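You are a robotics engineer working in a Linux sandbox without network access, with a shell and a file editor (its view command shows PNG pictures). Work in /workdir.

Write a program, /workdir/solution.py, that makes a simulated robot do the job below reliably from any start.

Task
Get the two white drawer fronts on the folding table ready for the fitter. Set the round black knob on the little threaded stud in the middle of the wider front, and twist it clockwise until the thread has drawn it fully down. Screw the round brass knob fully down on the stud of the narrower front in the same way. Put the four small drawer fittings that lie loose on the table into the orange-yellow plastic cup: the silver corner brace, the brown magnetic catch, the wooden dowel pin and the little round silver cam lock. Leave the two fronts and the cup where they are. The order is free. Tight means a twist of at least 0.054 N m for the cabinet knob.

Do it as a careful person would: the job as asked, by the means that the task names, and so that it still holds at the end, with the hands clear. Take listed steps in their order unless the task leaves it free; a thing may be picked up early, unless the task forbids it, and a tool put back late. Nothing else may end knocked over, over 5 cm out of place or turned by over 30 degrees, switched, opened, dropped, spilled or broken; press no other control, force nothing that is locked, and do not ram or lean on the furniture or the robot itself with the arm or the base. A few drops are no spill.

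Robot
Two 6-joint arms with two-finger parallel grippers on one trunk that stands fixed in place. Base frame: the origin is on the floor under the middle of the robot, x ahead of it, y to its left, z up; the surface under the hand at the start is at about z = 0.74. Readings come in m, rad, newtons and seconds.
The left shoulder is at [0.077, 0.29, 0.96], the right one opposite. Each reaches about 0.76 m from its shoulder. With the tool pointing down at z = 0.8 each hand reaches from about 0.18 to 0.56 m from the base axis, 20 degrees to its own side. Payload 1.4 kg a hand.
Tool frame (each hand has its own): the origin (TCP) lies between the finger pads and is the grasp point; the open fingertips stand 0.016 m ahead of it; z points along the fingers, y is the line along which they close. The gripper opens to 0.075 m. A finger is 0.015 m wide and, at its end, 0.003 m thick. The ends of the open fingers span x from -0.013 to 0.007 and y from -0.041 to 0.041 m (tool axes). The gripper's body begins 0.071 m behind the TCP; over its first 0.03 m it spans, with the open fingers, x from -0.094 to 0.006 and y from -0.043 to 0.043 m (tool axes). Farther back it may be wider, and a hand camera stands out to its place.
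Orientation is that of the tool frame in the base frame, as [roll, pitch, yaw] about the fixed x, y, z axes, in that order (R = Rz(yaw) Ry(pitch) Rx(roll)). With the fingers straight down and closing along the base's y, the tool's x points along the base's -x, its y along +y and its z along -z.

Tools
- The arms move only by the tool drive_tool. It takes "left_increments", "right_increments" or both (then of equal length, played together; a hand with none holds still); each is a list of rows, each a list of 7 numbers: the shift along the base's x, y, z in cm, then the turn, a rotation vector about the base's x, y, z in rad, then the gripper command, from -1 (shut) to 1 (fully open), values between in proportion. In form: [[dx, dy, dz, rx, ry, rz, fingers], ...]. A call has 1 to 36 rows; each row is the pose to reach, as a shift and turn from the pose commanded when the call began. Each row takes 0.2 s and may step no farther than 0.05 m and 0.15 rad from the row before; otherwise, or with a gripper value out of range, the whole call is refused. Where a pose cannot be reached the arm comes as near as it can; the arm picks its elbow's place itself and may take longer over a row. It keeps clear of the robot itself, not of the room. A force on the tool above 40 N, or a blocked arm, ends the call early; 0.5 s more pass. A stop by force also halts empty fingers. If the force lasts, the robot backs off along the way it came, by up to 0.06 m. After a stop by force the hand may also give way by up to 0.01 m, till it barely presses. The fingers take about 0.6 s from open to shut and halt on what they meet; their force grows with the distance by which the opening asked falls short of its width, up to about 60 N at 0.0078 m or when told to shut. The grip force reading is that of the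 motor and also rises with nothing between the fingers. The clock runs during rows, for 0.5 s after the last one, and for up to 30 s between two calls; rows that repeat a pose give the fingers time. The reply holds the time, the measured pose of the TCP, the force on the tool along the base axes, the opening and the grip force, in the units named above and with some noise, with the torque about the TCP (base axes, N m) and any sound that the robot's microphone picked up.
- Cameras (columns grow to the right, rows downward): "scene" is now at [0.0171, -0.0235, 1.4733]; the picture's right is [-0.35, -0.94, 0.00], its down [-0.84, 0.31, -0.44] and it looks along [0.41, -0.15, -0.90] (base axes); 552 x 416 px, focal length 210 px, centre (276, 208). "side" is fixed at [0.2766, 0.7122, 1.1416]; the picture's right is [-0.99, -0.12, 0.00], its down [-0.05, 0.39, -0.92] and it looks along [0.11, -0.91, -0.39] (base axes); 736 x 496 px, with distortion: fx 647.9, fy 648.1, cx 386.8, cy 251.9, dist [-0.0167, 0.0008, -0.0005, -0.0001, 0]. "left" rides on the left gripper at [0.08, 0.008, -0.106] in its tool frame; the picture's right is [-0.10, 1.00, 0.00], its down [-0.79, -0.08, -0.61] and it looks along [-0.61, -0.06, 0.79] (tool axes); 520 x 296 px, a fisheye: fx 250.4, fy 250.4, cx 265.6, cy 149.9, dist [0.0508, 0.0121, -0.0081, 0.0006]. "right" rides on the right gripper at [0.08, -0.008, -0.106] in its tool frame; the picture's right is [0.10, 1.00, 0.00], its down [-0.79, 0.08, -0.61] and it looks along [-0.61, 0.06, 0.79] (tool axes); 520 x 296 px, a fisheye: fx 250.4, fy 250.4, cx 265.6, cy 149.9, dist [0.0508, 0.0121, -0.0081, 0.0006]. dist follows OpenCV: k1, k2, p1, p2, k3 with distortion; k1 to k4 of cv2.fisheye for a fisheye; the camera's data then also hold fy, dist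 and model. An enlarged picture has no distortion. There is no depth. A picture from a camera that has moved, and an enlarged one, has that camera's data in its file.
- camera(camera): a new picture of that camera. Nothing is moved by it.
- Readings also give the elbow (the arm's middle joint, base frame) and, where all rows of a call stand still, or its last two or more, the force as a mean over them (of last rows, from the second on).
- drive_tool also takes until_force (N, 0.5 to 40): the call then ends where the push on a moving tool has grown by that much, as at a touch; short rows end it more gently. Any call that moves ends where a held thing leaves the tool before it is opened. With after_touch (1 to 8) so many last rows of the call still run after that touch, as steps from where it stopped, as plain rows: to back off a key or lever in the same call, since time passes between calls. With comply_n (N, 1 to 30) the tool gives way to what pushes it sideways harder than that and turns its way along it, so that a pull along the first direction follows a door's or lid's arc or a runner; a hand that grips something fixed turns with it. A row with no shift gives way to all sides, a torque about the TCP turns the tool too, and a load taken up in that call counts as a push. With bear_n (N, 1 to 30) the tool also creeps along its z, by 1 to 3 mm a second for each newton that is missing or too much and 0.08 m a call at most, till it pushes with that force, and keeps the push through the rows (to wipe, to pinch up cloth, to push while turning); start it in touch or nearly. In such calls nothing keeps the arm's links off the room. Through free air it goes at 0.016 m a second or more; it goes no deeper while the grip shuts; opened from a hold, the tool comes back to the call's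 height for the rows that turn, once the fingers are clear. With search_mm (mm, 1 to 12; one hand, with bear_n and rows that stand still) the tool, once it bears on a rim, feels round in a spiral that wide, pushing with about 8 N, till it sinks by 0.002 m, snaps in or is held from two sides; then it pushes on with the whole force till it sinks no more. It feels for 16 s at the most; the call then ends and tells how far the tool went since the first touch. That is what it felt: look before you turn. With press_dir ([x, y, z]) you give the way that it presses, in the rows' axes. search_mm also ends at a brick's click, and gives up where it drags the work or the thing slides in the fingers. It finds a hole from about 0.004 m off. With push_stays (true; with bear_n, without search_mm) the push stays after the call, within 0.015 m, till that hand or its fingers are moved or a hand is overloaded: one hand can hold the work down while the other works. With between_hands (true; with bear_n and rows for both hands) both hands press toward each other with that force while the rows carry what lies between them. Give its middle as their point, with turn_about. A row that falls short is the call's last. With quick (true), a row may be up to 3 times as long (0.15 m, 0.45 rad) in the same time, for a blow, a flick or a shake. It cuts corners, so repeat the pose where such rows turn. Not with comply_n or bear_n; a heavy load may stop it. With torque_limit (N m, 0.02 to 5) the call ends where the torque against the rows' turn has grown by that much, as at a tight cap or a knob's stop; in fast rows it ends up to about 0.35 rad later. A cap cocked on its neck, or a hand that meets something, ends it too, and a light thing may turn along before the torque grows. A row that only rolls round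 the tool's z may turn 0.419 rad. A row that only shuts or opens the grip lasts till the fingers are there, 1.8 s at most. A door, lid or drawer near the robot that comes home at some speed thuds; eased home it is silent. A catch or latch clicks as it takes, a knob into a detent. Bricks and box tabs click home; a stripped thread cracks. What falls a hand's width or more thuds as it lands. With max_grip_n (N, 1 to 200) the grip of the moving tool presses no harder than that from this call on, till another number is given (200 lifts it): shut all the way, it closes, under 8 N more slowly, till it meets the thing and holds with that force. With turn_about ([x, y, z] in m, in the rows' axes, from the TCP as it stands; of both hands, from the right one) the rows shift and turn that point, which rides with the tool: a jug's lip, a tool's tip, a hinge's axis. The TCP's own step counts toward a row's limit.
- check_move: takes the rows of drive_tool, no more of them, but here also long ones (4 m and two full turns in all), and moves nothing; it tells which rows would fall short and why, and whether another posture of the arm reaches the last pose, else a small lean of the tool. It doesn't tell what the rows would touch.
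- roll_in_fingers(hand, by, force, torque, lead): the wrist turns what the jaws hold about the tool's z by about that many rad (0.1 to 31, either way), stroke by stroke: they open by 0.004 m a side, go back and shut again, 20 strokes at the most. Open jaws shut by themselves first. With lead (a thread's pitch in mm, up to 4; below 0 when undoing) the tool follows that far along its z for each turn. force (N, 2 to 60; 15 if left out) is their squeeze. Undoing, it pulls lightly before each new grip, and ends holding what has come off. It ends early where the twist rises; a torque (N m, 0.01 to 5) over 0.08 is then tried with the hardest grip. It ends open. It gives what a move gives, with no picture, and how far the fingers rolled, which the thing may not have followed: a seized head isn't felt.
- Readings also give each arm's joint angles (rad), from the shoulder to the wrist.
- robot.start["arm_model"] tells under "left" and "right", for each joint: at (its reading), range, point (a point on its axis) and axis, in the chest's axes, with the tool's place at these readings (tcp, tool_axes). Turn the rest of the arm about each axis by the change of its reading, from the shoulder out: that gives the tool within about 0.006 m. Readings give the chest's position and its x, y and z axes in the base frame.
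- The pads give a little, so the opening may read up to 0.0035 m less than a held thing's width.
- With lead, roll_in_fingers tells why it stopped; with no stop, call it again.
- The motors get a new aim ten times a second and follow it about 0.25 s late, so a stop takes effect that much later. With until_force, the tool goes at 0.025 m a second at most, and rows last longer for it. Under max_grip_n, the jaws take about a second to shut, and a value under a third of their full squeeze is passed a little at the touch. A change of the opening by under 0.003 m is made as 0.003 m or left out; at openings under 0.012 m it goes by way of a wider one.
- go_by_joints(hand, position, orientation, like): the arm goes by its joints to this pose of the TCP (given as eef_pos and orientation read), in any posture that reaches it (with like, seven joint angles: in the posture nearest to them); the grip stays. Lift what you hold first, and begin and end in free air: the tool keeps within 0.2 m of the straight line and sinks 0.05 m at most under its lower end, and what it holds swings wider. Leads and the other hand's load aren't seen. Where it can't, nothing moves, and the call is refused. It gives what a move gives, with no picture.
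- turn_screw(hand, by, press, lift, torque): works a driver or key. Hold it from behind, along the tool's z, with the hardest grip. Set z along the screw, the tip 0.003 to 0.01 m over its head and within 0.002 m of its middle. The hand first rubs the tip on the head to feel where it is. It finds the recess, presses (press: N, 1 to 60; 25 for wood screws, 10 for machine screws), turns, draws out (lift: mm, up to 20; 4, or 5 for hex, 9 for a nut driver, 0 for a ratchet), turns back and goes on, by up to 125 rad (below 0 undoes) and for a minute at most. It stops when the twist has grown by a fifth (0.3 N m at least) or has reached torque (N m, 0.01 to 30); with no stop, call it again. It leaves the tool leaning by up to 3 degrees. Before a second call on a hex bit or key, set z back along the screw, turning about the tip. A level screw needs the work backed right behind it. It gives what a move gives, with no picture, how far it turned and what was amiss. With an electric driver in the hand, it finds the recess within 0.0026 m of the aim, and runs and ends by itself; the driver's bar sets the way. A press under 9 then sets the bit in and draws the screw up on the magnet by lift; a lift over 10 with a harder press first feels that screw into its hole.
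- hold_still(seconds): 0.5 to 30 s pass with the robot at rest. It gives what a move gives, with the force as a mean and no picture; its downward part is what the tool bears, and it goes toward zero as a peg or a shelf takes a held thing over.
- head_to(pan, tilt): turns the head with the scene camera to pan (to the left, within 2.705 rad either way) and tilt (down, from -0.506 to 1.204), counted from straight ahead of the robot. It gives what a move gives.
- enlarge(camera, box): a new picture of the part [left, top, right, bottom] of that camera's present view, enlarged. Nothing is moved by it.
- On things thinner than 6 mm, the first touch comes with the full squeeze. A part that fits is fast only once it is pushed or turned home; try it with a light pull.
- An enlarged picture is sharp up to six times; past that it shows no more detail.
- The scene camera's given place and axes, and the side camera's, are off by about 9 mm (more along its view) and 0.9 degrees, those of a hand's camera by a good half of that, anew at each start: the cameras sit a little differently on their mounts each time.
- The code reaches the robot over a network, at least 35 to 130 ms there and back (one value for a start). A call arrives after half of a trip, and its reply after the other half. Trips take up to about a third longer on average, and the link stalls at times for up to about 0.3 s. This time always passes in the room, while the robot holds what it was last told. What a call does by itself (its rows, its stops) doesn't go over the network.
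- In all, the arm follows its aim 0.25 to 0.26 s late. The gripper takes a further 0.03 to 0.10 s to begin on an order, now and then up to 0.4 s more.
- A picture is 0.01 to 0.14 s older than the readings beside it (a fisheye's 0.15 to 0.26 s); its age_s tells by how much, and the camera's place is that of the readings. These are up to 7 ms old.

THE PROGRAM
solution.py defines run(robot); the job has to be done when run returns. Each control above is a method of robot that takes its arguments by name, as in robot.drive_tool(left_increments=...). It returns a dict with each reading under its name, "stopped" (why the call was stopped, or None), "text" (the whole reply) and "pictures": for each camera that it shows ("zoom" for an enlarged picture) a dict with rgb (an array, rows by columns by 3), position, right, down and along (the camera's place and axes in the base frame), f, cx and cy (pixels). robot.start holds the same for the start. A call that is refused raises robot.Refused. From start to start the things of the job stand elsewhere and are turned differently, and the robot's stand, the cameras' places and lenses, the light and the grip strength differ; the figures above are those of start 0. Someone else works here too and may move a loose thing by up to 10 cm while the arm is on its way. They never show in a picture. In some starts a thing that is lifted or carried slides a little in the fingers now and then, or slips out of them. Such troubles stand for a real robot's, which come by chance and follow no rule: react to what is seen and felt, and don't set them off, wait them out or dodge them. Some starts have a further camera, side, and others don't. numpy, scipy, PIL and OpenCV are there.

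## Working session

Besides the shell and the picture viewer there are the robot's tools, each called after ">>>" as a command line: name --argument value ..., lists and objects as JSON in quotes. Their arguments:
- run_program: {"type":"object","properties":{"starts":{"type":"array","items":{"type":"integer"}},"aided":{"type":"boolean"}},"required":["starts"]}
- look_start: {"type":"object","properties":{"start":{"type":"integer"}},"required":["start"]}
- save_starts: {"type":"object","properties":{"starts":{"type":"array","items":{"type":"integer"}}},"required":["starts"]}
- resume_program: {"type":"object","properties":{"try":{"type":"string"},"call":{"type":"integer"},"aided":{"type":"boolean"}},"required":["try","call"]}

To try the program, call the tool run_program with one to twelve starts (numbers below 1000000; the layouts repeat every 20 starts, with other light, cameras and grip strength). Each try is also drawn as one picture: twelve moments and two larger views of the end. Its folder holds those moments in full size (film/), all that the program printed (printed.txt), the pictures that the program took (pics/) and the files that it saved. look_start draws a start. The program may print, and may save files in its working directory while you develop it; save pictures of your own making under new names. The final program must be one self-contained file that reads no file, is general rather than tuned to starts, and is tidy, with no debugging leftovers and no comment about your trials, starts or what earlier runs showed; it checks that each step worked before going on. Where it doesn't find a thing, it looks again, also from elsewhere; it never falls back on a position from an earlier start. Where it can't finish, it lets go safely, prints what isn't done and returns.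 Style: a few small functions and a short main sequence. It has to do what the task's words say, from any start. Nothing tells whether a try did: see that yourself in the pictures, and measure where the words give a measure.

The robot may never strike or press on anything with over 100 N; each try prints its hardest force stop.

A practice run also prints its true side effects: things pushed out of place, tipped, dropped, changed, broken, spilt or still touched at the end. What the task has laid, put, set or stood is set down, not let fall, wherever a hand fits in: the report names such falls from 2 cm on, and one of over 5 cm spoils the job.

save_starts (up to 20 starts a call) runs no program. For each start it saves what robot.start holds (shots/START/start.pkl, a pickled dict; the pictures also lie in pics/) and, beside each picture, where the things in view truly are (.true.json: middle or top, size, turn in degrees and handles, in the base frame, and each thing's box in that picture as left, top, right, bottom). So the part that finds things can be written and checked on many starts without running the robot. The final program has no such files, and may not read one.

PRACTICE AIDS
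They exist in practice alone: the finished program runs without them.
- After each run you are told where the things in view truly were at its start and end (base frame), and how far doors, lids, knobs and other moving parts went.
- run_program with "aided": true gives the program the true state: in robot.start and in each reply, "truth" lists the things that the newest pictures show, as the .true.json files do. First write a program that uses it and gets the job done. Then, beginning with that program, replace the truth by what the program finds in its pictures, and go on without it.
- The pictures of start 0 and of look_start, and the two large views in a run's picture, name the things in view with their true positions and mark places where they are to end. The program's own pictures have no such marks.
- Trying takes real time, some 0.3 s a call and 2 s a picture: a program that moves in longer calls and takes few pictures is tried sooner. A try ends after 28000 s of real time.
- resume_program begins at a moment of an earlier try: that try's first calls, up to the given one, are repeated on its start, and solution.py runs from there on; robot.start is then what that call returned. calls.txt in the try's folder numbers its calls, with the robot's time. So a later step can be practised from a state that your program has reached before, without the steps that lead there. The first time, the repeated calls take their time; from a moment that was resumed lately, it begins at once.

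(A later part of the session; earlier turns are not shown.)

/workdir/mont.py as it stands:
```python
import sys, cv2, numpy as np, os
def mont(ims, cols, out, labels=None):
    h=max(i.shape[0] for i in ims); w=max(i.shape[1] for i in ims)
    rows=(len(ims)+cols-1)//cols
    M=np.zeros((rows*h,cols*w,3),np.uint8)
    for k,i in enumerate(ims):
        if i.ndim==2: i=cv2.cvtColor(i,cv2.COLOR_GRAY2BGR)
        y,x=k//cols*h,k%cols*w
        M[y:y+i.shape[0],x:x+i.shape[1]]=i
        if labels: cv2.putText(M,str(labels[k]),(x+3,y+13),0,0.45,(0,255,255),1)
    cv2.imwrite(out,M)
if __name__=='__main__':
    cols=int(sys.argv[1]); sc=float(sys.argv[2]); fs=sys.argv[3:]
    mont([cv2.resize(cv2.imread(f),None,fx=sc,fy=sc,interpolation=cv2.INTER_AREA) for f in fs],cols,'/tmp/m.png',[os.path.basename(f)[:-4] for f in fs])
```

```bash
cd /workdir && cat src/c_see.py src/d_plan.py
```

```text
# ---------------------------------------------------------------- finding things by their outlines

def block(xs, ys, zs):
    return np.array(list(product(xs, ys, zs))) / 1000


def lathe(*profile):
    """Points of a round body from (radius, height) pairs in mm."""
    angles = np.linspace(0, 2 * np.pi, 32, endpoint=False)
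    return np.array([(r * np.cos(a), r * np.sin(a), z) for r, z in profile for a in angles]) / 1000


# Convex pieces, from the lowest to the highest.
SHAPES = {"catch": [block((-22, 22), (-6.5, 6.5), (0, 13))],
          "dowel": [lathe((4.7, -20), (4.7, 20))[:, ::-1] + 0.005 * UP],
          "brace": [block((-20, 20), (-8, 8), (0, 3)), block((-20, -17), (-8, 8), (0, 24))],
          "cam lock": [lathe((7.5, 12)), block((-5, 5), (-0.9, 0.9), (12,))],
          "black knob": [lathe((8, 0), (6, 5)), lathe((11.7, 16.5), (15.5, 18.8), (15.5, 25), (11.7, 27.5))],
          "cup": [lathe((38, 0), (54, 61)), lathe((54, 61))],
          "stud": [lathe((1.9, 0), (1.9, 8.5))]}
SHAPES["brass knob"] = SHAPES["black knob"]
SHAPES.update({name: [block((-0.5, 0.5), (-0.5, 0.5), (1,)) * SIZES[name] * 1000] for name in FRONT_OF.values()})
YAW_STEPS = {"wide front": 6, "narrow front": 6, "catch": 12, "dowel": 12, "brace": 12, "cam lock": 60}
# Ranges of brightness, red over green and green over blue, as logarithms against the surroundings.
TINTS = {"catch": ((-2.0, 0.7), (0.08, 0.6), (-0.05, 0.3)), "dowel": ((-1.2, 1.3), (0.0, 0.3), (0.12, 0.6)),
         "brace": ((-1.7, 2.0), (-0.25, 0.08), (-0.35, 0.1)), "cam lock": ((-1.7, 1.5), (-0.25, 0.08), (-0.35, 0.1)),
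         "black knob": ((-3.5, -0.2), (-0.3, 0.15), (-0.4, 0.15)), "brass knob": ((-2.5, 1.5), (0.0, 0.6), (0.3, 3.0)),
         "cup": ((-2.5, 1.0), (0.2, 1.2), (0.5, 3.0)), "stud": ((-2.0, 0.5), (-0.3, 0.3), (-0.3, 0.3))}
TINTS.update({name: ((0.1, 3.0), (-0.2, 0.2), (-0.25, 0.25)) for name in FRONT_OF.values()})


def close_up(view, point, half, scale):
    """The view turned to face a point, with so many pixels to each side and `scale` m to a pixel."""
    near = copy.copy(view)
    sight = unit(point - view.place)
    right = unit(np.cross(view.axes[:, 1], sight))
    near.axes = np.column_stack([right, np.cross(sight, right), sight])
    near.f, near.centre = norm(point - view.place) / scale, np.array([half, half], float)
    lenses = [np.array([[v.f, 0, v.centre[0]], [0, v.f, v.centre[1]], [0, 0, 1]]) for v in (near, view)]
    warp, size = lenses[0] @ near.axes.T @ view.axes @ np.linalg.inv(lenses[1]), (2 * half + 1,) * 2
    near.rgb = cv2.warpPerspective(view.rgb, warp, size, flags=cv2.INTER_CUBIC, borderMode=cv2.BORDER_REPLICATE)
    near.free = cv2.warpPerspective(view.free, warp, size, flags=cv2.INTER_NEAREST)
    return near


def log_colours(view, blur):
    return cv2.GaussianBlur(np.log(np.maximum(view.rgb, 0) + 10), (0, 0), blur)


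def edge_field(view):
    """Cosine and sine of twice the direction across each edge; short where there is no sharp edge."""
    logs = log_colours(view, 0.8)
    slopes = cv2.Sobel(logs, cv2.CV_32F, 1, 0) + 1j * cv2.Sobel(logs, cv2.CV_32F, 0, 1)
    power = (abs(slopes) ** 2).mean(2)
    field = (slopes ** 2).mean(2) / (power + 6 * np.median(power[view.free > 0]) + 0.012) * view.free
    return np.dstack([field.real, field.imag]).astype(np.float32)


def tints(logs):
    return np.dstack([logs.mean(2), logs[..., 0] - logs[..., 1], logs[..., 1] - logs[..., 2]])


def tint_fits(near, view, name, blur):
    """Where a close-up has a thing's colour, measured against the usual colour of the whole view."""
    usual = np.median(tints(np.log(view.rgb[::16, ::16] + 10))[view.free[::16, ::16] > 0], 0)
    low, high = np.array(TINTS[name]).T + usual
    seen = tints(log_colours(near, blur))
    fits = ((seen > low) & (seen < high)).all(2) & (near.free > 0)
    return ndimage.maximum_filter(fits, int(blur * 25)) if name == "cup" else fits


def outline(view, pieces):
    """Pixels a step apart on the visible outlines of convex pieces, their outward normals and their pieces."""
    rows = np.empty((0, 5))
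    for number, piece in enumerate(pieces):
        hull = cv2.convexHull(view.pixels(piece).astype(np.float32))[:, 0].astype(float)
        sides = np.roll(hull, -1, 0) - hull
        outward = unit(sides[:, ::-1] * [1, -1])
        shown = (((rows[:, None, :2] - hull) * outward).sum(2) > 0.7).any(1)
        ends = np.cumsum(norm(sides))
        steps = np.arange(0, ends[-1] - 1e-6)
        k = np.searchsorted(ends, steps)
        pixels = hull[k] + unit(sides[k]) * (steps - ends[k] + norm(sides[k]))[:, None]
        rows = np.vstack([rows[shown], np.column_stack([pixels, outward[k], np.full(len(k), number)])])
    return rows[:, :2], rows[:, 2:4], rows[:, 4].astype(int)


def stencil(view, thing, half, middle, stretch):
    """The edge field that a thing should give; with a stretch, edges that run on past its ends count against it."""
    pieces = SHAPES[thing.name]
    layers = [(1, pieces), (1, pieces[:1]), (-1, [pieces[0] * [stretch, 1, 1]])]
    pattern = np.zeros((2 * half + 1, 2 * half + 1), complex)
    for sign, layer in layers[:3 if stretch > 1 else 1]:
        pixels, normals, _ = outline(view, [thing.to_world(piece) for piece in layer])
        columns, rows = np.clip(np.rint(pixels - middle).astype(int) + half, 0, 2 * half).T
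        np.add.at(pattern, (rows, columns), sign * (normals @ [1, 1j]) ** 2)
        if layer is pieces:
            length = len(pixels) * (1.1 if stretch > 1 else 1)
    return np.dstack([pattern.real, pattern.imag]).astype(np.float32) / length


def match(view, thing, reach, yaws, stretch=1.0):
    """The best (score, thing) within reach of a thing's place, over these yaws."""
    middle = thing.place + thing.size * UP * 0.6
    scale = max(norm(middle - view.place) / view.f * 0.75, norm(thing.size) / 100)
    span, half = int(reach / scale) + 1, int(norm(thing.size) * 0.62 * stretch / scale) + 3
    near, best = close_up(view, middle, half + span, scale), (0.0, thing)
    if near.free.mean() < 0.1:
        return best
    allowed = tint_fits(near, view, thing.name, 0.002 / scale)[half:-half, half:-half]
    if not allowed.any():
        return best
    field = edge_field(near)
    for yaw in yaws:
        trial = replace(thing, yaw=yaw)
        pattern = stencil(near, trial, half, near.centre, stretch)
        _, score, _, at = cv2.minMaxLoc(cv2.matchTemplate(field, pattern, cv2.TM_CCORR) * allowed)
        if score > best[0]:
            best = score, replace(trial, place=thing.place + near.on_level(np.add(at, half), middle[2]) - middle)
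    return best


def best_view(views, place):
    return min(views, key=lambda view: abs(view.pixels(place) / view.rgb.shape[1::-1] - 0.5).max())


def refine(views, thing, reach, swing, stretch=1.0):
    """The best (score, thing) close to a thing's place and yaw."""
    for share in (1, 0.3):
        yaws = thing.yaw + share * swing * np.linspace(-1, 1, 7 if swing else 1)
        score, thing = match(best_view(views, thing.place), thing, share * reach, yaws, stretch)
    return score, thing


def candidates(views, name, spots, reach, count=1):
    """(score, thing) for the best matches around these spots, best first."""
    step = np.radians(YAW_STEPS.get(name, 0))
    yaws = np.arange(0, np.pi * (2 if name == "brace" else 1), step) if step else [0]
    found = [match(best_view(views, spot), Thing(name, spot), reach, yaws) for spot in spots]
    found.sort(key=lambda pair: -pair[0])
    stretch = 1.6 if SIZES[name][0] > 2.4 * SIZES[name][1] else 1.0
    found = [refine(views, thing, reach / 6, step, stretch) for score, thing in found[:count + 2] if score > 0.2]
    return sorted(found, key=lambda pair: -pair[0])[:count]


def grid(middle, step, counts):
    offsets = product(*(np.arange(count) - (count - 1) / 2 for count in counts), [0])
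    return middle + step * np.array(list(offsets))


def spot(view, thing, reach=0.025, least=0.4):
    """The thing as a hand camera sees it, near where it is expected."""
    score, seen = refine([view], thing, reach, np.radians(YAW_STEPS.get(thing.name, 0)))
    log('   spot', thing.name, round(score, 2), mm(seen.place - thing.place)[:2], dg(seen.yaw))  #dev
    if score < least:
        raise Trouble(f"the {thing.name} is not where it was")
    return seen


def resting(view, thing, fronts):
    """The thing as found on the table or, if it is seen over a front, on that front's face."""
    half = thing.size * UP / 2
    raised = view.on_level(view.pixels(thing.place + half), FACE + half[2]) - half
    inside = [abs((raised - front.place) @ turn(front.yaw * UP)) < front.size / 2 - 0.006 for front in fronts]
    return replace(thing, place=raised) if any(within[:2].all() for within in inside) else thing


def fit_round(view, thing, axes, play):
    """Place and axes of a knob or the cup, fitted to its outline within a play (three shifts, two tilts).

    Both show less blue than what lies behind them."""
    shape = SHAPES[thing.name][:1] if thing.name == "cup" else SHAPES[thing.name]
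    pivot = thing.size * UP * 0.8
    middle, play = thing.place + axes @ pivot, np.array(play)
    near = close_up(view, middle, 110, thing.size[0] / 140)

    def posed(change):
        turned = axes @ turn([change[3], change[4], 0])
        return middle + axes @ change[:3] - turned @ pivot, turned

    def pieces(change):
        place, turned = posed(change)
        return [piece @ turned.T + place for piece in shape]

    def misfit(change):
        extents = np.array([(near.pixels(piece) @ normals.T).max(0) for piece in pieces(change)])
        gaps = extents[owners, np.arange(len(owners))] - (pixels * normals).sum(1) - shifts
        return np.append(gaps[seen] / 2, change / play)

    change = np.zeros(5)
    for reach in (14, 8, 5, 3):
        pixels, normals, owners = outline(near, pieces(change))
        offsets = np.arange(-reach - 3, reach + 3.1, 0.5)
        lines = pixels[:, None] + offsets[:, None] * normals[:, None]
        blue = sample(near.rgb[..., 2], lines)
        free = ndimage.minimum_filter1d(sample(near.free, lines), 9, axis=1) > 0.99
        rise = ndimage.gaussian_filter1d(np.sqrt(np.maximum(blue, 0) + 10), 2, axis=1, order=1) * free
        shifts, heights = peak_offsets(rise[:, 5:-5], offsets[5:-5])
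        seen = (heights > 0.04) & free[:, len(offsets) // 2]
        fit = least_squares(misfit, change, loss="cauchy", f_scale=reach / 6, x_scale=play, xtol=1e-4)
        change = fit.x
    share = (abs(fit.fun[:-5]) < 1).sum() / max(free[:, len(offsets) // 2].sum(), 100)
    log('   round', thing.name, mm(change[:3]), dg(change[3:]), round(share, 2))  #dev
    if share < 0.5:
        raise Trouble(f"the {thing.name} does not look as it should")
    return posed(change)


def head_views(robot, pan):
    """The two fronts as the head camera sees them, sharp views of the table round them, and its middle."""
    def enlarged(middle, half):
        middle = np.clip(middle, half, np.array(whole.rgb.shape[1::-1]) - half)
        box = [int(v) for v in (*(middle - half), *(middle + half))]
        return View(robot.enlarge(camera="scene", box=box)["pictures"]["zoom"])

    robot.head_to(pan=pan, tilt=1.05)
    whole = View(robot.start["pictures"]["scene"])
    view = enlarged(whole.centre, np.array([138, 104]))
    middle = view.on_level(view.centre, TABLE)
    fronts = [candidates([view], name, grid(middle, 0.16, (3, 5)), 0.09) for name in FRONT_OF.values()]
    log('fronts', [(round(s, 2), *mm(t.place).tolist(), dg(t.yaw).item()) for f in fronts for s, t in f])  #dev
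    keep('wide', view, robot)  #dev
    if not all(found and found[0][0] > 0.45 for found in fronts):
        raise Trouble("the fronts are not in sight")
    twist, _, fronts = fit_fronts(view, [found[0][1] for found in fronts], (0.007, 0.012), (0.02, 0.05), 8)
    middle = (fronts[0].place + fronts[1].place) / 2 + [0.04, 0, 0]
    centre = (view.pixels(middle) - view.centre) * whole.f / view.f + whole.centre
    tiles = [enlarged(centre + offset, np.array([70, 53])) for offset in product((-57, 57), (-40, 40))]
    for tile in tiles:
        tile.nudge(twist)
        keep('tile', tile, robot)  #dev
    return fronts, tiles, middle


# ---------------------------------------------------------------- choosing poses

@dataclass
class Grasp:
    """A pose of an arm's TCP at a thing, the thing's width between the fingers and their opening round it."""
    arm: Arm
    tcp: np.ndarray
    axes: np.ndarray
    width: float
    opening: float


@lru_cache
def hand_points(opening):
    """Points on the fingers, the gripper's body and, as the last twelve, the camera (tool frame)."""
    back, share, outer, side = np.array(list(product(np.linspace(0, 0.087, 13), np.linspace(0, 1, 6),
                                                     (0, 1), (-1, 1)))).T
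    width = np.interp(back, [0, 0.05, 0.07, 0.087], [0.015, 0.05, 0.072, 0.1])
    thickness = np.interp(back, [0, 0.028, 0.065], [0.003, 0.008, 0.0235])
    fingers = np.column_stack([0.007 - share * width, side * (opening / 2 + outer * thickness), 0.016 - back])
    body = list(product(np.linspace(-0.094, 0.006, 6), np.linspace(-0.045, 0.045, 7), (-0.073, -0.1)))
    camera = np.array(list(product((-0.016, 0.016), (-0.024, 0, 0.024), (-0.03, 0)))) @ turn([0, -0.66, 0]).T
    return np.vstack([fingers, body, camera + [0.08, 0, -0.106]])


def clearance(points, things):
    """The least distance from points of the hand to the things, or from its camera to the table."""
    return np.min([points[..., -12:, 2].min(-1) - TABLE, *(thing.distance(points).min(-1) for thing in things)], 0)


def cheapest(choices, things, height, outward=0.0):
    """Of these (cost, grasp) pairs, the best one that is in reach from a height above and clear of the things."""
    best, least = None, np.inf
    for cost, grasp in sorted(choices, key=lambda choice: choice[0]):
        if cost >= least:
            break
        arm = grasp.arm
        tcps = grasp.tcp + outward * unit(at_height(grasp.tcp - arm.foot, 0)) + np.outer([0, height], UP)
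        if arm.span(tcps, grasp.axes).max() < LONGEST_SPAN + 0.005:
            descent = grasp.tcp + np.outer([0, 0.02, 0.04], UP)
            room = clearance(descent[:, None] + hand_points(grasp.opening) @ grasp.axes.T, things).min()
            cost += 150 * max(0.009 - room, 0)
            if cost < least and all(arm.angles_for(tcp, grasp.axes, spare=0.5) is not None for tcp in tcps):
                best, least = grasp, cost
    if best is None:
        raise Trouble("out of reach")
    return best


def fitting_grasps(arm, part):
    """(cost, grasp) for the ways to take a fitting, with the fingertips on what it lies on."""
    length, breadth, _ = part.size
    if length == breadth:
        ways = [(abs(swing) / 5, arm.bearing(part.place) + swing, breadth) for swing in np.linspace(-1.6, 1.6, 9)]
    else:
        ways = [(2 * abs(skew), part.yaw + flip + skew, breadth) for flip in (0, np.pi) for skew in (0, -0.25, 0.25)]
        ways += [(0.6, part.yaw + quarter, length) for quarter in (-np.pi / 2, np.pi / 2)]
    for (cost, yaw, width), lean, roll, room in product(ways, np.radians(np.arange(0, 51, 5)), (0, -0.2, 0.2),
                                                        (0.026, 0.014)):
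        target = part.to_world(np.array([-0.012 if part.name == "brace" and width == breadth else 0, 0, 0]))
        axes = turn(yaw * UP) @ turn([roll, 0, 0]) @ turn([0, -lean, 0]) @ DOWN
        tip = [0.006 * np.sin(lean) - 0.007 * np.cos(lean), 0, abs(roll) * (width + room + 0.006) / 2]
        yield (cost + lean + 2 * abs(roll) + 20 * (0.026 - room),
               Grasp(arm, target + turn(yaw * UP) @ tip - axes @ TIP, axes, width, width + room))


def knob_grasps(arm, knob):
    """(cost, grasp) for the ways to take a standing knob by its head, on the tool's axis."""
    for swing, room in product(np.linspace(-1.6, 1.6, 9), (0.028, 0.014)):
        yield (abs(swing) / 3 + 20 * (0.028 - room),
               Grasp(arm, knob.place + KNOB_GRIP * UP, arm.facing(knob.place, swing), knob.size[1], knob.size[1] + room))


def plan_grasp(arms, thing, goal, things):
    """The best grasp of a thing that is to be carried to a goal."""
    grasps, easy_reach = (fitting_grasps, 0.62) if thing.name in FITTINGS else (knob_grasps, 0.44)
    choices = []
    for arm in arms:
        far = 2 * norm(thing.place - arm.foot) + 10 * max(norm((goal - arm.foot)[:2]) - easy_reach, 0)
        choices += [(cost + far, grasp) for cost, grasp in grasps(arm, thing)]
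    others = [other for other in things.values() if other is not thing and other.distance(thing.place) > 1e-4]
    return cheapest(choices, others, HOVER, 0.008)


def plan_release(grasp, held, cup, fronts):
    """The pose that brings the held points (tool frame) low into the cup, clear of its wall."""
    arm, choices = grasp.arm, []
    hand = np.vstack([held, hand_points(grasp.width + RELEASE_ROOM)])
    spots = np.vstack([grid(np.array([0, 0, z]), 0.007, (9, 9)) for z in (0.008, 0.013, 0.019, 0.03)])
    spots = spots[norm(spots[:, :2]) < 0.03]
    for swing, lean in product(np.linspace(-0.9, 0.9, 7), np.radians(np.arange(8, 61, 4))):
        axes = arm.facing(cup.place, swing, lean)
        points = hand @ axes.T
        tcps = cup.place + spots - at_height(points[:len(held)].mean(0), points[:len(held), 2].min())
        near = np.maximum(arm.span(tcps, axes), arm.span(tcps + CUP_ENTRY * UP, axes)) < LONGEST_SPAN
        if near.any():
            tcps, lifts = tcps[near], spots[near, 2]
            room = clearance(tcps[:, None] + points, [cup, *fronts])
            costs = 300 * np.maximum(0.008 - room, 0) + 20 * lifts + (lifts > 0.02) + 3 * norm(spots[near, :2])
            choices.append((costs.min() + (lean + abs(swing) / 2) / 3,
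                            replace(grasp, tcp=tcps[costs.argmin()], axes=axes)))
    return cheapest(choices, [], CUP_ENTRY)


def swing_range(arm, stud):
    """The widest range of swings, from high to low, that the upright hand can go through on a stud."""
    swings = np.linspace(1.8, -1.8, 19)
    free = [arm.angles_for(stud + 0.04 * UP, arm.facing(stud, swing), spare=1) is not None for swing in swings]
    runs, _ = ndimage.label(free)
    lengths = np.bincount(runs, minlength=2)[1:]
    if lengths.max() < 4:
        raise Trouble("the stud is out of reach")
    return swings[runs == lengths.argmax() + 1][[0, -1]]
```

```bash
cd /workdir && cat src/e_job.py src/dev_log.py
```

```text
# ---------------------------------------------------------------- the steps

def calibrate(arm, fronts):
    """Learn the arm's errors, and the first time the camera's mount, over the nearer front."""
    front = min(fronts, key=lambda front: norm(front.place - arm.foot))
    middle = at_height(front.place, FACE)
    short = middle + 0.14 * at_height(arm.foot - middle, 0)
    arm.errors, arm.doubt = np.zeros(len(DOUBT)), DOUBT
    arm.grip(FULL_OPENING)
    arm.travel(short + 0.16 * UP, arm.facing(middle, 0, 0.25))
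    arm.learn_errors(front)
    if not arm.knows_mount:
        across = front.yaw + np.pi / 2 + np.pi * np.round((arm.bearing(middle) - front.yaw) / np.pi - 0.5)
        axes = turn(across * UP) @ DOWN
        arm.move(middle - axes @ [-0.04, 0, 0.055], axes)
        arm.learn_mount()
        log('mount', arm.side, mm(arm.mount))  #dev
        arm.doubt = DOUBT
    for height, swing, lean in ((0.11, 0.8, 0), (0.11, -0.8, 0), (0.16, 0, 0.45), (0.1, 0, 0)):
        arm.travel(short + height * UP, arm.facing(middle, swing, lean))
        arm.learn_errors(front, reach=24)
    arm.calibrated = True


def touch_down(arm, tcp, axes, deepest):
    """Sink to a pose and on till the hand is held up. Gives how far above the pose that is."""
    for depth in np.arange(0.001, deepest, 0.003):
        arm.move(tcp - depth * UP, axes, stride=0.003)
        height = arm.pose()[0][2] - tcp[2]
        state(arm, f'  down {mm(depth)} {mm(height)}')  #dev
        if height + depth > 0.0017:
            arm.bear(0.002 - height - depth)
            return height
    raise Trouble("the hand has touched nothing")


def holds(grasp):
    return -0.005 < grasp.arm.read("width") - grasp.width < 0.004


def check_held(grasp):
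    if not holds(grasp):
        raise Trouble("it is not in the fingers")


def close_on(grasp):
    grasp.arm.grip(0, max_grip_n=GRIP_FORCE)
    state(grasp.arm, '  gripped')  #dev
    check_held(grasp)
    grasp.arm.load = grasp


def let_go(arm, room):
    arm.load = None
    arm.grip(min(arm.read("width") + room, FULL_OPENING))


def pick_fitting(grasp, part):
    """Take a fitting. Gives its corners in the tool frame."""
    arm = grasp.arm
    held = (part.to_world(np.array(list(product((-0.5, 0.5), (-0.5, 0.5), (0, 1)))) * part.size)
            - grasp.tcp) @ grasp.axes
    arm.grip(grasp.opening)
    for height, go in ((HOVER, arm.travel), (0.03, arm.move)):
        go(grasp.tcp + height * UP, grasp.axes)
        view = arm.look(LOOK_BOX)
        keep(part.name, view, arm.robot)  #dev
        seen = spot(view, part)
        grasp.tcp, part = grasp.tcp + seen.place - part.place, seen
    arm.settle(grasp.tcp + 0.014 * UP, grasp.axes, within=0.0015)
    height = touch_down(arm, grasp.tcp, grasp.axes, 0.014)
    if height > 0.01:
        raise Trouble("the fingertips do not get down beside it")
    sight = part.place + part.size * UP / 2 - view.place
    grasp.tcp = grasp.tcp + sight * height / sight[2]
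    log('  touch', mm(height), 'lean', dg(np.arccos(-grasp.axes[2, 2])), 'off', mm(grasp.tcp - arm.pose()[0]))  #dev
    keep('touch', view, arm.robot, height=height, q=arm.read('joint angles'))  #dev
    if norm(grasp.tcp - arm.pose()[0]) > 0.0035:
        arm.move(grasp.tcp + 0.008 * UP, grasp.axes)
        touch_down(arm, grasp.tcp, grasp.axes, 0.008)
    close_on(grasp)
    arm.rise()
    check_held(grasp)
    return held


def put_in_cup(job, name):
    grasp = job.grasp_for(name, "cup")
    arm, cup = grasp.arm, job.things["cup"]
    held = pick_fitting(grasp, job.things[name])
    release = plan_release(grasp, held, cup, job.fronts)
    arm.travel(arm.above(release.tcp, release.axes), release.axes)
    view = arm.look()
    keep('cup', view, arm.robot)  #dev
    place, _ = fit_round(view, spot(view, cup, 0.04, 0.35), np.eye(3), (0.01, 0.01, 0.006, 0.01, 0.01))
    release = plan_release(grasp, held, Thing("cup", place), job.fronts)
    log('  release lean', dg(np.arccos(-release.axes[2, 2])), 'low', mm((release.tcp + held @ release.axes.T)[:, 2].min() - place[2]), 'cup', mm(place), mm(cup.place), 'room', mm(clearance(release.tcp + hand_points(grasp.width + RELEASE_ROOM) @ release.axes.T, [Thing('cup', place)])))  #dev
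    for height in (CUP_ENTRY, 0.035, 0.012, 0, 0):
        check_held(grasp)
        if arm.pose()[0][2] > release.tcp[2] + height + 0.003:
            arm.move(release.tcp + height * UP, release.axes, stride=0.012)
        state(arm, f'  in cup {mm(arm.pose()[0] - release.tcp)}')  #dev
        if arm.pose()[0][2] > release.tcp[2] + height + 0.022:
            raise Trouble("the hand does not get into the cup")
    check_held(grasp)
    arm.look(); tell(arm.robot, place, '  ')  #dev
    let_go(arm, RELEASE_ROOM)
    arm.move(release.tcp + CUP_ENTRY * UP, release.axes)
    arm.rise()


def see_knob(arm, knob, reach=0.006):
    """The foot of a standing knob just under the hand."""
    view = arm.look(NEAR_BOX)
    keep(knob.name, view, arm.robot)  #dev
    return fit_round(view, spot(view, knob, reach), np.eye(3), (0.005, 0.005, 0.004, 0.008, 0.008))[0]


def pick_knob(grasp, knob):
    arm = grasp.arm
    arm.grip(grasp.opening)
    arm.travel(grasp.tcp + HOVER * UP, grasp.axes)
    knob = spot(arm.look(LOOK_BOX), knob)
    arm.move(knob.place + 0.05 * UP, grasp.axes)
    knob.place = see_knob(arm, knob)
    arm.settle(knob.place + KNOB_GRIP * UP, grasp.axes)
    grasp.tcp = see_knob(arm, knob) + KNOB_GRIP * UP
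    if norm(grasp.tcp - arm.pose()[0]) > 0.001:
        arm.settle(grasp.tcp, grasp.axes)
    close_on(grasp)
    arm.move(grasp.tcp + HOVER * UP, grasp.axes)
    check_held(grasp)


def twist(arm, pivot, angle, lead=LEAD, step=0.08, **options):
    """Turn the hand about an upright axis, clockwise if the angle is above 0. Gives how far it has turned."""
    tcp, axes = arm.pose()
    angles = angle * np.append(np.linspace(0, 1, int(abs(angle) / step) + 2)[1:], 1)
    arm.follow(arm.path_through([(pivot + turn(-a * UP) @ (tcp - pivot) - a * lead * UP, turn(-a * UP) @ axes)
                                 for a in angles]), **options)
    short = turn_vector(arm.pose()[1] @ axes.T @ turn(angle * UP))[2]
    return angle - (short if short > -1 else short + 2 * np.pi)


def aim_at_stud(grasp, name, front, swing):
    """Bring the held knob upright just over the stud. Gives the TCP and axes that stand it on the stud."""
    arm = grasp.arm
    stud = at_height(arm.learn_errors(front, LOOSE).place, FACE)
    axes = arm.facing(stud, swing)
    arm.settle(stud + 0.062 * UP, axes, within=0.001)
    view = arm.look(NEAR_BOX)
    keep('stud', view, arm.robot, pose=arm.pose())  #dev
    tell(arm.robot, stud, f'  stud {mm(stud)}')  #dev
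    check_held(grasp)
    stud = spot(view, Thing("stud", stud), 0.004, 0.3).place
    tcp, now = arm.pose()
    knob = spot(view, Thing(name, tcp + now @ [0, 0, KNOB_GRIP]), 0.007, 0.3)
    foot, upright = fit_round(view, knob, now @ DOWN, (0.004, 0.002, 0.004, 0.015, 0.1))
    log('  in hand', mm((foot - tcp) @ now), dg((now.T @ upright)[:2, 2]), 'tcp', mm(tcp))  #dev
    righting = turn(np.cross(upright[:, 2], UP))
    tcp, axes = stud + STUD_HEIGHT * UP + righting @ (tcp - foot), righting @ now
    arm.settle(tcp + 0.005 * UP, axes, within=0.0004)
    arm.look(NEAR_BOX); tell(arm.robot, stud, '  over')  #dev
    return stud, tcp, axes


def thread_holds(arm):
    """Try the pressed knob with a light pull."""
    before = arm.pose()[0][2]
    arm.bear(-PRESS - PULL)
    log('  pull', mm(arm.pose()[0][2] - before)); state(arm, '  pulled')  #dev
    if arm.pose()[0][2] - before > 0.0045:
        return False
    arm.bear(PULL)
    return True


def set_on_stud(job, grasp, name, swings):
    """Stand the held knob on its stud and turn it till the thread holds."""
    arm, front = grasp.arm, job.things[FRONT_OF[name]]
    above, first = at_height(front.place, FACE + 0.075), swings[0] - 0.1
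    for _ in range(4):
        arm.travel(above, arm.facing(above, first))
        stud, tcp, axes = aim_at_stud(grasp, name, front, first)
        touch_down(arm, tcp, axes, 0.006)
        check_held(grasp)
        arm.bear(PRESS)
        arm.load, job.to_turn[name] = None, STUD_HEIGHT / LEAD
        arm.look(NEAR_BOX); tell(arm.robot, stud, '  pressed'); state(arm, '  pressed')  #dev
        job.to_turn[name] -= twist(arm, stud, first - swings[1] - 0.1)
        arm.look(NEAR_BOX); tell(arm.robot, stud, '  turned'); state(arm, '  turned')  #dev
        if thread_holds(arm):
            return
        arm.load = grasp
        del job.to_turn[name]
        arm.move(at_height(arm.pose()[0], above[2]))
        check_held(grasp)
    raise Trouble("the thread does not take")


def grip_again(arm, name, front, swing):
    """Take the knob on its stud with the hand swung back. Gives the front, the knob's foot and the gap under it."""
    tcp, axes = arm.pose()
    back = arm.facing(tcp).T @ axes
    twist(arm, tcp, np.arctan2(-back[1, 0], back[0, 0]) - swing, lead=0, step=0.12)
    front = arm.learn_errors(front, LOOSE)
    foot = see_knob(arm, Thing(name, at_height(front.place, FACE + STUD_HEIGHT / 2)), 0.008)
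    gap = foot[2] - front.place[2] - front.size[2]
    tell(arm.robot, foot, f'  gap {mm(gap)} foot {mm(foot)} front {mm(front.place)} {dg(front.yaw)}')  #dev
    if norm((foot - front.place)[:2]) > 0.006:
        raise Trouble("the knob is not on its stud")
    grasp = Grasp(arm, foot + KNOB_GRIP * UP, arm.facing(foot, swing), SIZES[name][1], KNOB_OPENING)
    arm.settle(grasp.tcp, grasp.axes, within=0.0007)
    arm.grip(0, max_grip_n=GRIP_FORCE)
    check_held(grasp)
    return Thing(front.name, at_height(front.place, TABLE), front.yaw), foot, gap


def tighten(arm, front, foot, room):
    """Turn in small steps till the front begins to turn along: that takes about three times the twist asked.

    Gives whether it did, and how far the hand has turned."""
    before, turned = arm.learn_errors(front, LOOSE).yaw, 0.0
    for _ in range(int(room / FINE_TURN)):
        turned += twist(arm, foot, FINE_TURN)
        along = before - arm.learn_errors(front, LOOSE).yaw
        tell(arm.robot, foot, f'    fine {turned:.2f} along {dg(along)} T {arm.read("wrist_torque")} F {arm.read("force")}')  #dev
        if along > 0.022 or arm.read("wrist_torque")[2] > MOST_TORQUE:
            return True, turned
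    return False, turned


def run_down(job, arm, name, swings):
    """Turn the knob on its stud, stroke by stroke, till it is seated and tight."""
    front, stroke = job.things[FRONT_OF[name]], swings[0] - swings[1] - 0.05
    for _ in range(int(18 / stroke) + 2):
        arm.grip(KNOB_OPENING)
        front, foot, gap = grip_again(arm, name, front, swings[0])
        to_turn = np.clip(job.to_turn[name], gap / LEAD - 1.0, gap / LEAD + 1.5)
        log('  to turn', job.to_turn[name], to_turn)  #dev
        arm.bear(PRESS)
        turned = twist(arm, foot, min(stroke, to_turn - 0.15), torque_limit=0.05) if to_turn > 0.25 else 0
        state(arm, f'  stroke {turned:.2f}')  #dev
        tight = False
        if turned < stroke - 0.1 and to_turn - turned < 1.5:
            tight, more = tighten(arm, front, foot, min(stroke - turned, 1.0))
            turned += more
        job.to_turn[name] = to_turn - turned
        arm.bear(-PRESS)
        if tight:
            arm.grip(KNOB_OPENING)
            front = arm.learn_errors(front, LOOSE)
            gap = see_knob(arm, Thing(name, at_height(front.place, FACE)))[2] - front.place[2] - front.size[2]
            tell(arm.robot, foot, f'  final gap {mm(gap)}')  #dev
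            if gap < 0.0018:
                return
    raise Trouble("the knob does not get tight")


def screw_on(job, name):
    stud = at_height(job.things[FRONT_OF[name]].place, FACE)
    if name in job.to_turn:
        arm = job.ready(min(job.arms, key=lambda arm: norm(stud - arm.foot)))
        swings = swing_range(arm, stud)
        arm.grip(KNOB_OPENING)
        for height, go in ((0.1, arm.travel), (0.055, arm.move)):
            go(stud + height * UP, arm.facing(stud, swings[0]))
    else:
        grasp = job.grasp_for(name, FRONT_OF[name])
        arm, swings = grasp.arm, swing_range(grasp.arm, stud)
        log('  swings', swings)  #dev
        pick_knob(grasp, job.things[name])
        set_on_stud(job, grasp, name, swings)
    run_down(job, arm, name, swings)
    arm.rise()


def withdraw(arm):
    """Put back what the hand still holds, open it and take it out of the way."""
    grasp = arm.load
    with suppress(Trouble, arm.robot.Refused):
        if grasp and holds(grasp):
            arm.rise()
            arm.travel(grasp.tcp + HOVER * UP, grasp.axes)
            arm.move(grasp.tcp + 0.025 * UP, grasp.axes)
            touch_down(arm, grasp.tcp, grasp.axes, 0.01)
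    with suppress(Trouble, arm.robot.Refused):
        let_go(arm, 0.016)
        arm.park()
    arm.calibrated = False


class Job:
    """What is known of the table, and what is left to do."""

    def __init__(self, robot):
        self.robot, self.arms = robot, [Arm(robot, "left"), Arm(robot, "right")]
        self.to_do = [*FITTINGS, *FRONT_OF]
        self.things, self.fronts = {}, []
        self.decoys = {}                   # for each name, what only looks a little like it
        self.to_turn = {}                  # for each knob on its stud, how far it should still turn

    def ready(self, arm):
        """Get the other arm out of the way, and this one calibrated."""
        for other in self.arms:
            if other is not arm:
                other.park()
        if not arm.calibrated:
            calibrate(arm, self.fronts)
        return arm

    def grasp_for(self, name, goal):
        grasp = plan_grasp(self.arms, self.things[name], self.things[goal].place, self.things)
        if not grasp.arm.calibrated:
            self.ready(grasp.arm)
            return self.grasp_for(name, goal)
        log('  grasp', grasp.arm.side, mm(grasp.tcp), 'z', dg(grasp.axes[:2, 2]), 'y', dg(grasp.axes[:, 1]), mm(grasp.opening))  #dev
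        self.ready(grasp.arm)
        return grasp

    def search(self, views, name, spots):
        """Add a loose thing to the known ones, if these views show it."""
        found = [(score, resting(best_view(views, thing.place), thing, self.fronts))
                 for score, thing in candidates(views, name, spots, 0.05, 8)]
        found = [(score, thing) for score, thing in found if not any(map(thing.overlaps, self.things.values()))]
        decoys = self.decoys.setdefault(name, [thing for _, thing in found if not thing.overlaps(found[0][1])])
        log('  found', name, [(round(s, 2), *mm(t.place).round().tolist(), dg(t.yaw).item(), any(map(t.overlaps, decoys))) for s, t in found[:3]])  #dev
        for score, thing in found:
            if score > (0.5 if name in (*self.to_do, "cup") else 0.62) and not any(map(thing.overlaps, decoys)):
                self.things[name] = thing
                return

    def survey(self, pan):
        """Find what is on the table, with the head camera and for what that misses with a hand's."""
        for arm in self.arms:
            arm.park()
        self.fronts, tiles, middle = head_views(self.robot, pan)
        self.things = {front.name: front for front in self.fronts}
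        self.things.update({name: Thing(name, at_height(self.things[FRONT_OF[name]].place, FACE))
                            for name in self.to_turn})
        for name in ("cup", *FRONT_OF, *FITTINGS):
            if name not in self.things:
                self.search(tiles, name, grid(middle, 0.09, (7, 9)))
        if "cup" not in self.things:
            raise Trouble("the cup is not in sight")
        self.to_do += [name for name in FITTINGS if name in self.things and name not in self.to_do]

    def look_closer(self):
        """Look for what is missing from above each front and from both sides of the cup."""
        for arm, thing in product(self.arms, (self.things["cup"], *self.fronts)):
            missing = [name for name in self.to_do if name not in self.things]
            towards = unit(at_height(thing.place - arm.foot, 0))
            distance = norm((thing.place - arm.foot)[:2])
            if missing and (thing.name == "cup" or distance < 0.5):
                self.ready(arm).travel(at_height(arm.foot + min(distance, 0.52) * towards, TABLE + 0.17),
                                       arm.facing(thing.place, 0, max(distance - 0.3, 0) * 1.7))
                view = arm.look()
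                keep('closer', view, arm.robot)  #dev
                for name in missing:
                    self.search([view], name, grid(thing.place, 0.09, (5, 5)))


def run(robot):
    robot = Spy(robot); t0 = time.time()  #dev
    job = Job(robot)
    for pan in (0, 0, 0.15, -0.15, 0, 0.25, -0.25, 0)[:5]:
        name = "survey"
        try:
            job.survey(pan)
            if not job.to_do:
                break
            if not set(job.to_do) & set(job.things):
                job.look_closer()
            for name in [name for name in job.to_do if name in job.things]:
                log('==', name, robot.n, round(time.time() - t0), max(a.reading['time'] for a in job.arms))  #dev
                job.to_do.remove(name)
                job.to_do.append(name)
                (put_in_cup if name in FITTINGS else screw_on)(job, name)
                job.to_do.remove(name)
                del job.things[name]
        except (Trouble, robot.Refused) as trouble:
            print(f"{name}: {trouble}")
            log('TROUBLE', name, trouble, robot.n)  #dev
            for arm in job.arms:
                withdraw(arm)
        finally:  #dev
            dump(robot)  #dev
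    for arm in job.arms:
        withdraw(arm)
    print(f"Not done: {', '.join(job.to_do)}." if job.to_do else "Done.")
    log('END', job.to_do, round(time.time() - t0))  #dev
import pickle, time
np.set_printoptions(suppress=True,linewidth=200,precision=4)
_F=open('dev.txt','w')
def log(*a): print(*a,file=_F,flush=True)
def mm(v): return (np.asarray(v)*1000).round(1)
def dg(v): return np.degrees(v).round(1)
class Spy:
    def __init__(s,r):
        s.r=r; s.start=r.start; s.Refused=r.Refused; s.truth={}; s.n=0; s.note(r.start)
    def note(s,o):
        s.seen=o.get('truth') or []
        for t in s.seen: s.truth[t['name']]=t
    def __getattr__(s,k):
        def f(**kw):
            o=getattr(s.r,k)(**kw); s.n+=1; s.note(o)
            if o.get('stopped'): log('   #',s.n,k,'STOP',o['stopped'][:110])
            extra={a:b for a,b in o.items() if not a.startswith(('left','right','chest','head')) and a not in('stopped','text','time','truth','pictures','taken') and k!='enlarge' and not a.startswith('stopped')}
            if extra: log('   #',s.n,k,extra)
            return o
        return f
def tell(robot,near,tag=''):
    log(tag,'#',robot.n,[(t['name'][:6],t['centre'],t['yaw'],t['tilt'],t['foot_top_z'][0]) for t in robot.seen if norm(np.array(t['centre'][:2])-near[:2])<0.04])
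def state(arm,tag):
    p,R=arm.pose(); log(tag,'#',arm.robot.n,'t',arm.reading['time'],'tcp',mm(p),'z',dg(R[:2,2]),'j6',arm.read('joint angles')[6],'F',arm.read('force'),'T',arm.read('wrist_torque'),'w',arm.read('width'),arm.read('gripper_force'))
TRUE={'deep drawer front':'wide front','small drawer front':'narrow front','parts cup':'cup','magnetic catch':'catch','corner brace':'brace','dowel pin':'dowel','cam lock':'cam lock'}
def true_things(robot):
    off=np.array(robot.truth['deep drawer front']['centre'])-[0.41,-0.16,0.749]
    P={'wide front':(.41,-.16),'narrow front':(.4,.14),'cup':(.56,-.01),'catch':(.54,-.13),'brace':(.54,-.2),'dowel':(.53,.11),'cam lock':(.53,.18),'black knob':(.27,-.1),'brass knob':(.27,.08)}
    return {n:Thing(n,at_height(np.array(p)+off[:2],TABLE),np.pi/2*('front' in n)) for n,p in P.items()}
DATA=[]
def keep(tag,v,robot,**more):
    DATA.append(dict(tag=tag,png=cv2.imencode('.png',v.rgb.astype(np.uint8))[1],free=cv2.imencode('.png',v.free)[1],f=v.f,centre=v.centre,place=v.place,axes=v.axes,truth=robot.seen,known=dict(robot.truth),meta=getattr(v,'meta',None),**more))
def dump(robot):
    pickle.dump(DATA,open('data.pkl','wb')); pickle.dump({k:v for k,v in robot.start.items() if k!='pictures'},open('start.pkl','wb'))
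```

```bash
cd /workdir && ls && ls runs/010 && ls runs/010/* | head -40 && cat ld.py
```

```text
__pycache__
base.py
fit1.py
fit2.py
fit3.py
kin.py
ld.py
mk.sh
mont.py
pics
runs
shots
solution.py
src
src_old1
start0
t_a.py
t_cam.py
t_cup.py
t_cup2.py
t_det.py
t_dim.py
t_dim2.py
t_eng.py
t_knob.py
t_plan.py
t_spot.py
t_v.py
tab.pyls: cannot access 'runs/010': No such file or directory
```

```bash
cd /workdir && for d in runs/010/*/; do echo "== $d"; grep -h -E "TROUBLE|^mount|END" $d/dev.txt $d/*/dev.txt 2>/dev/null | cut -c1-150; done
```

```text
== runs/010/*/
```

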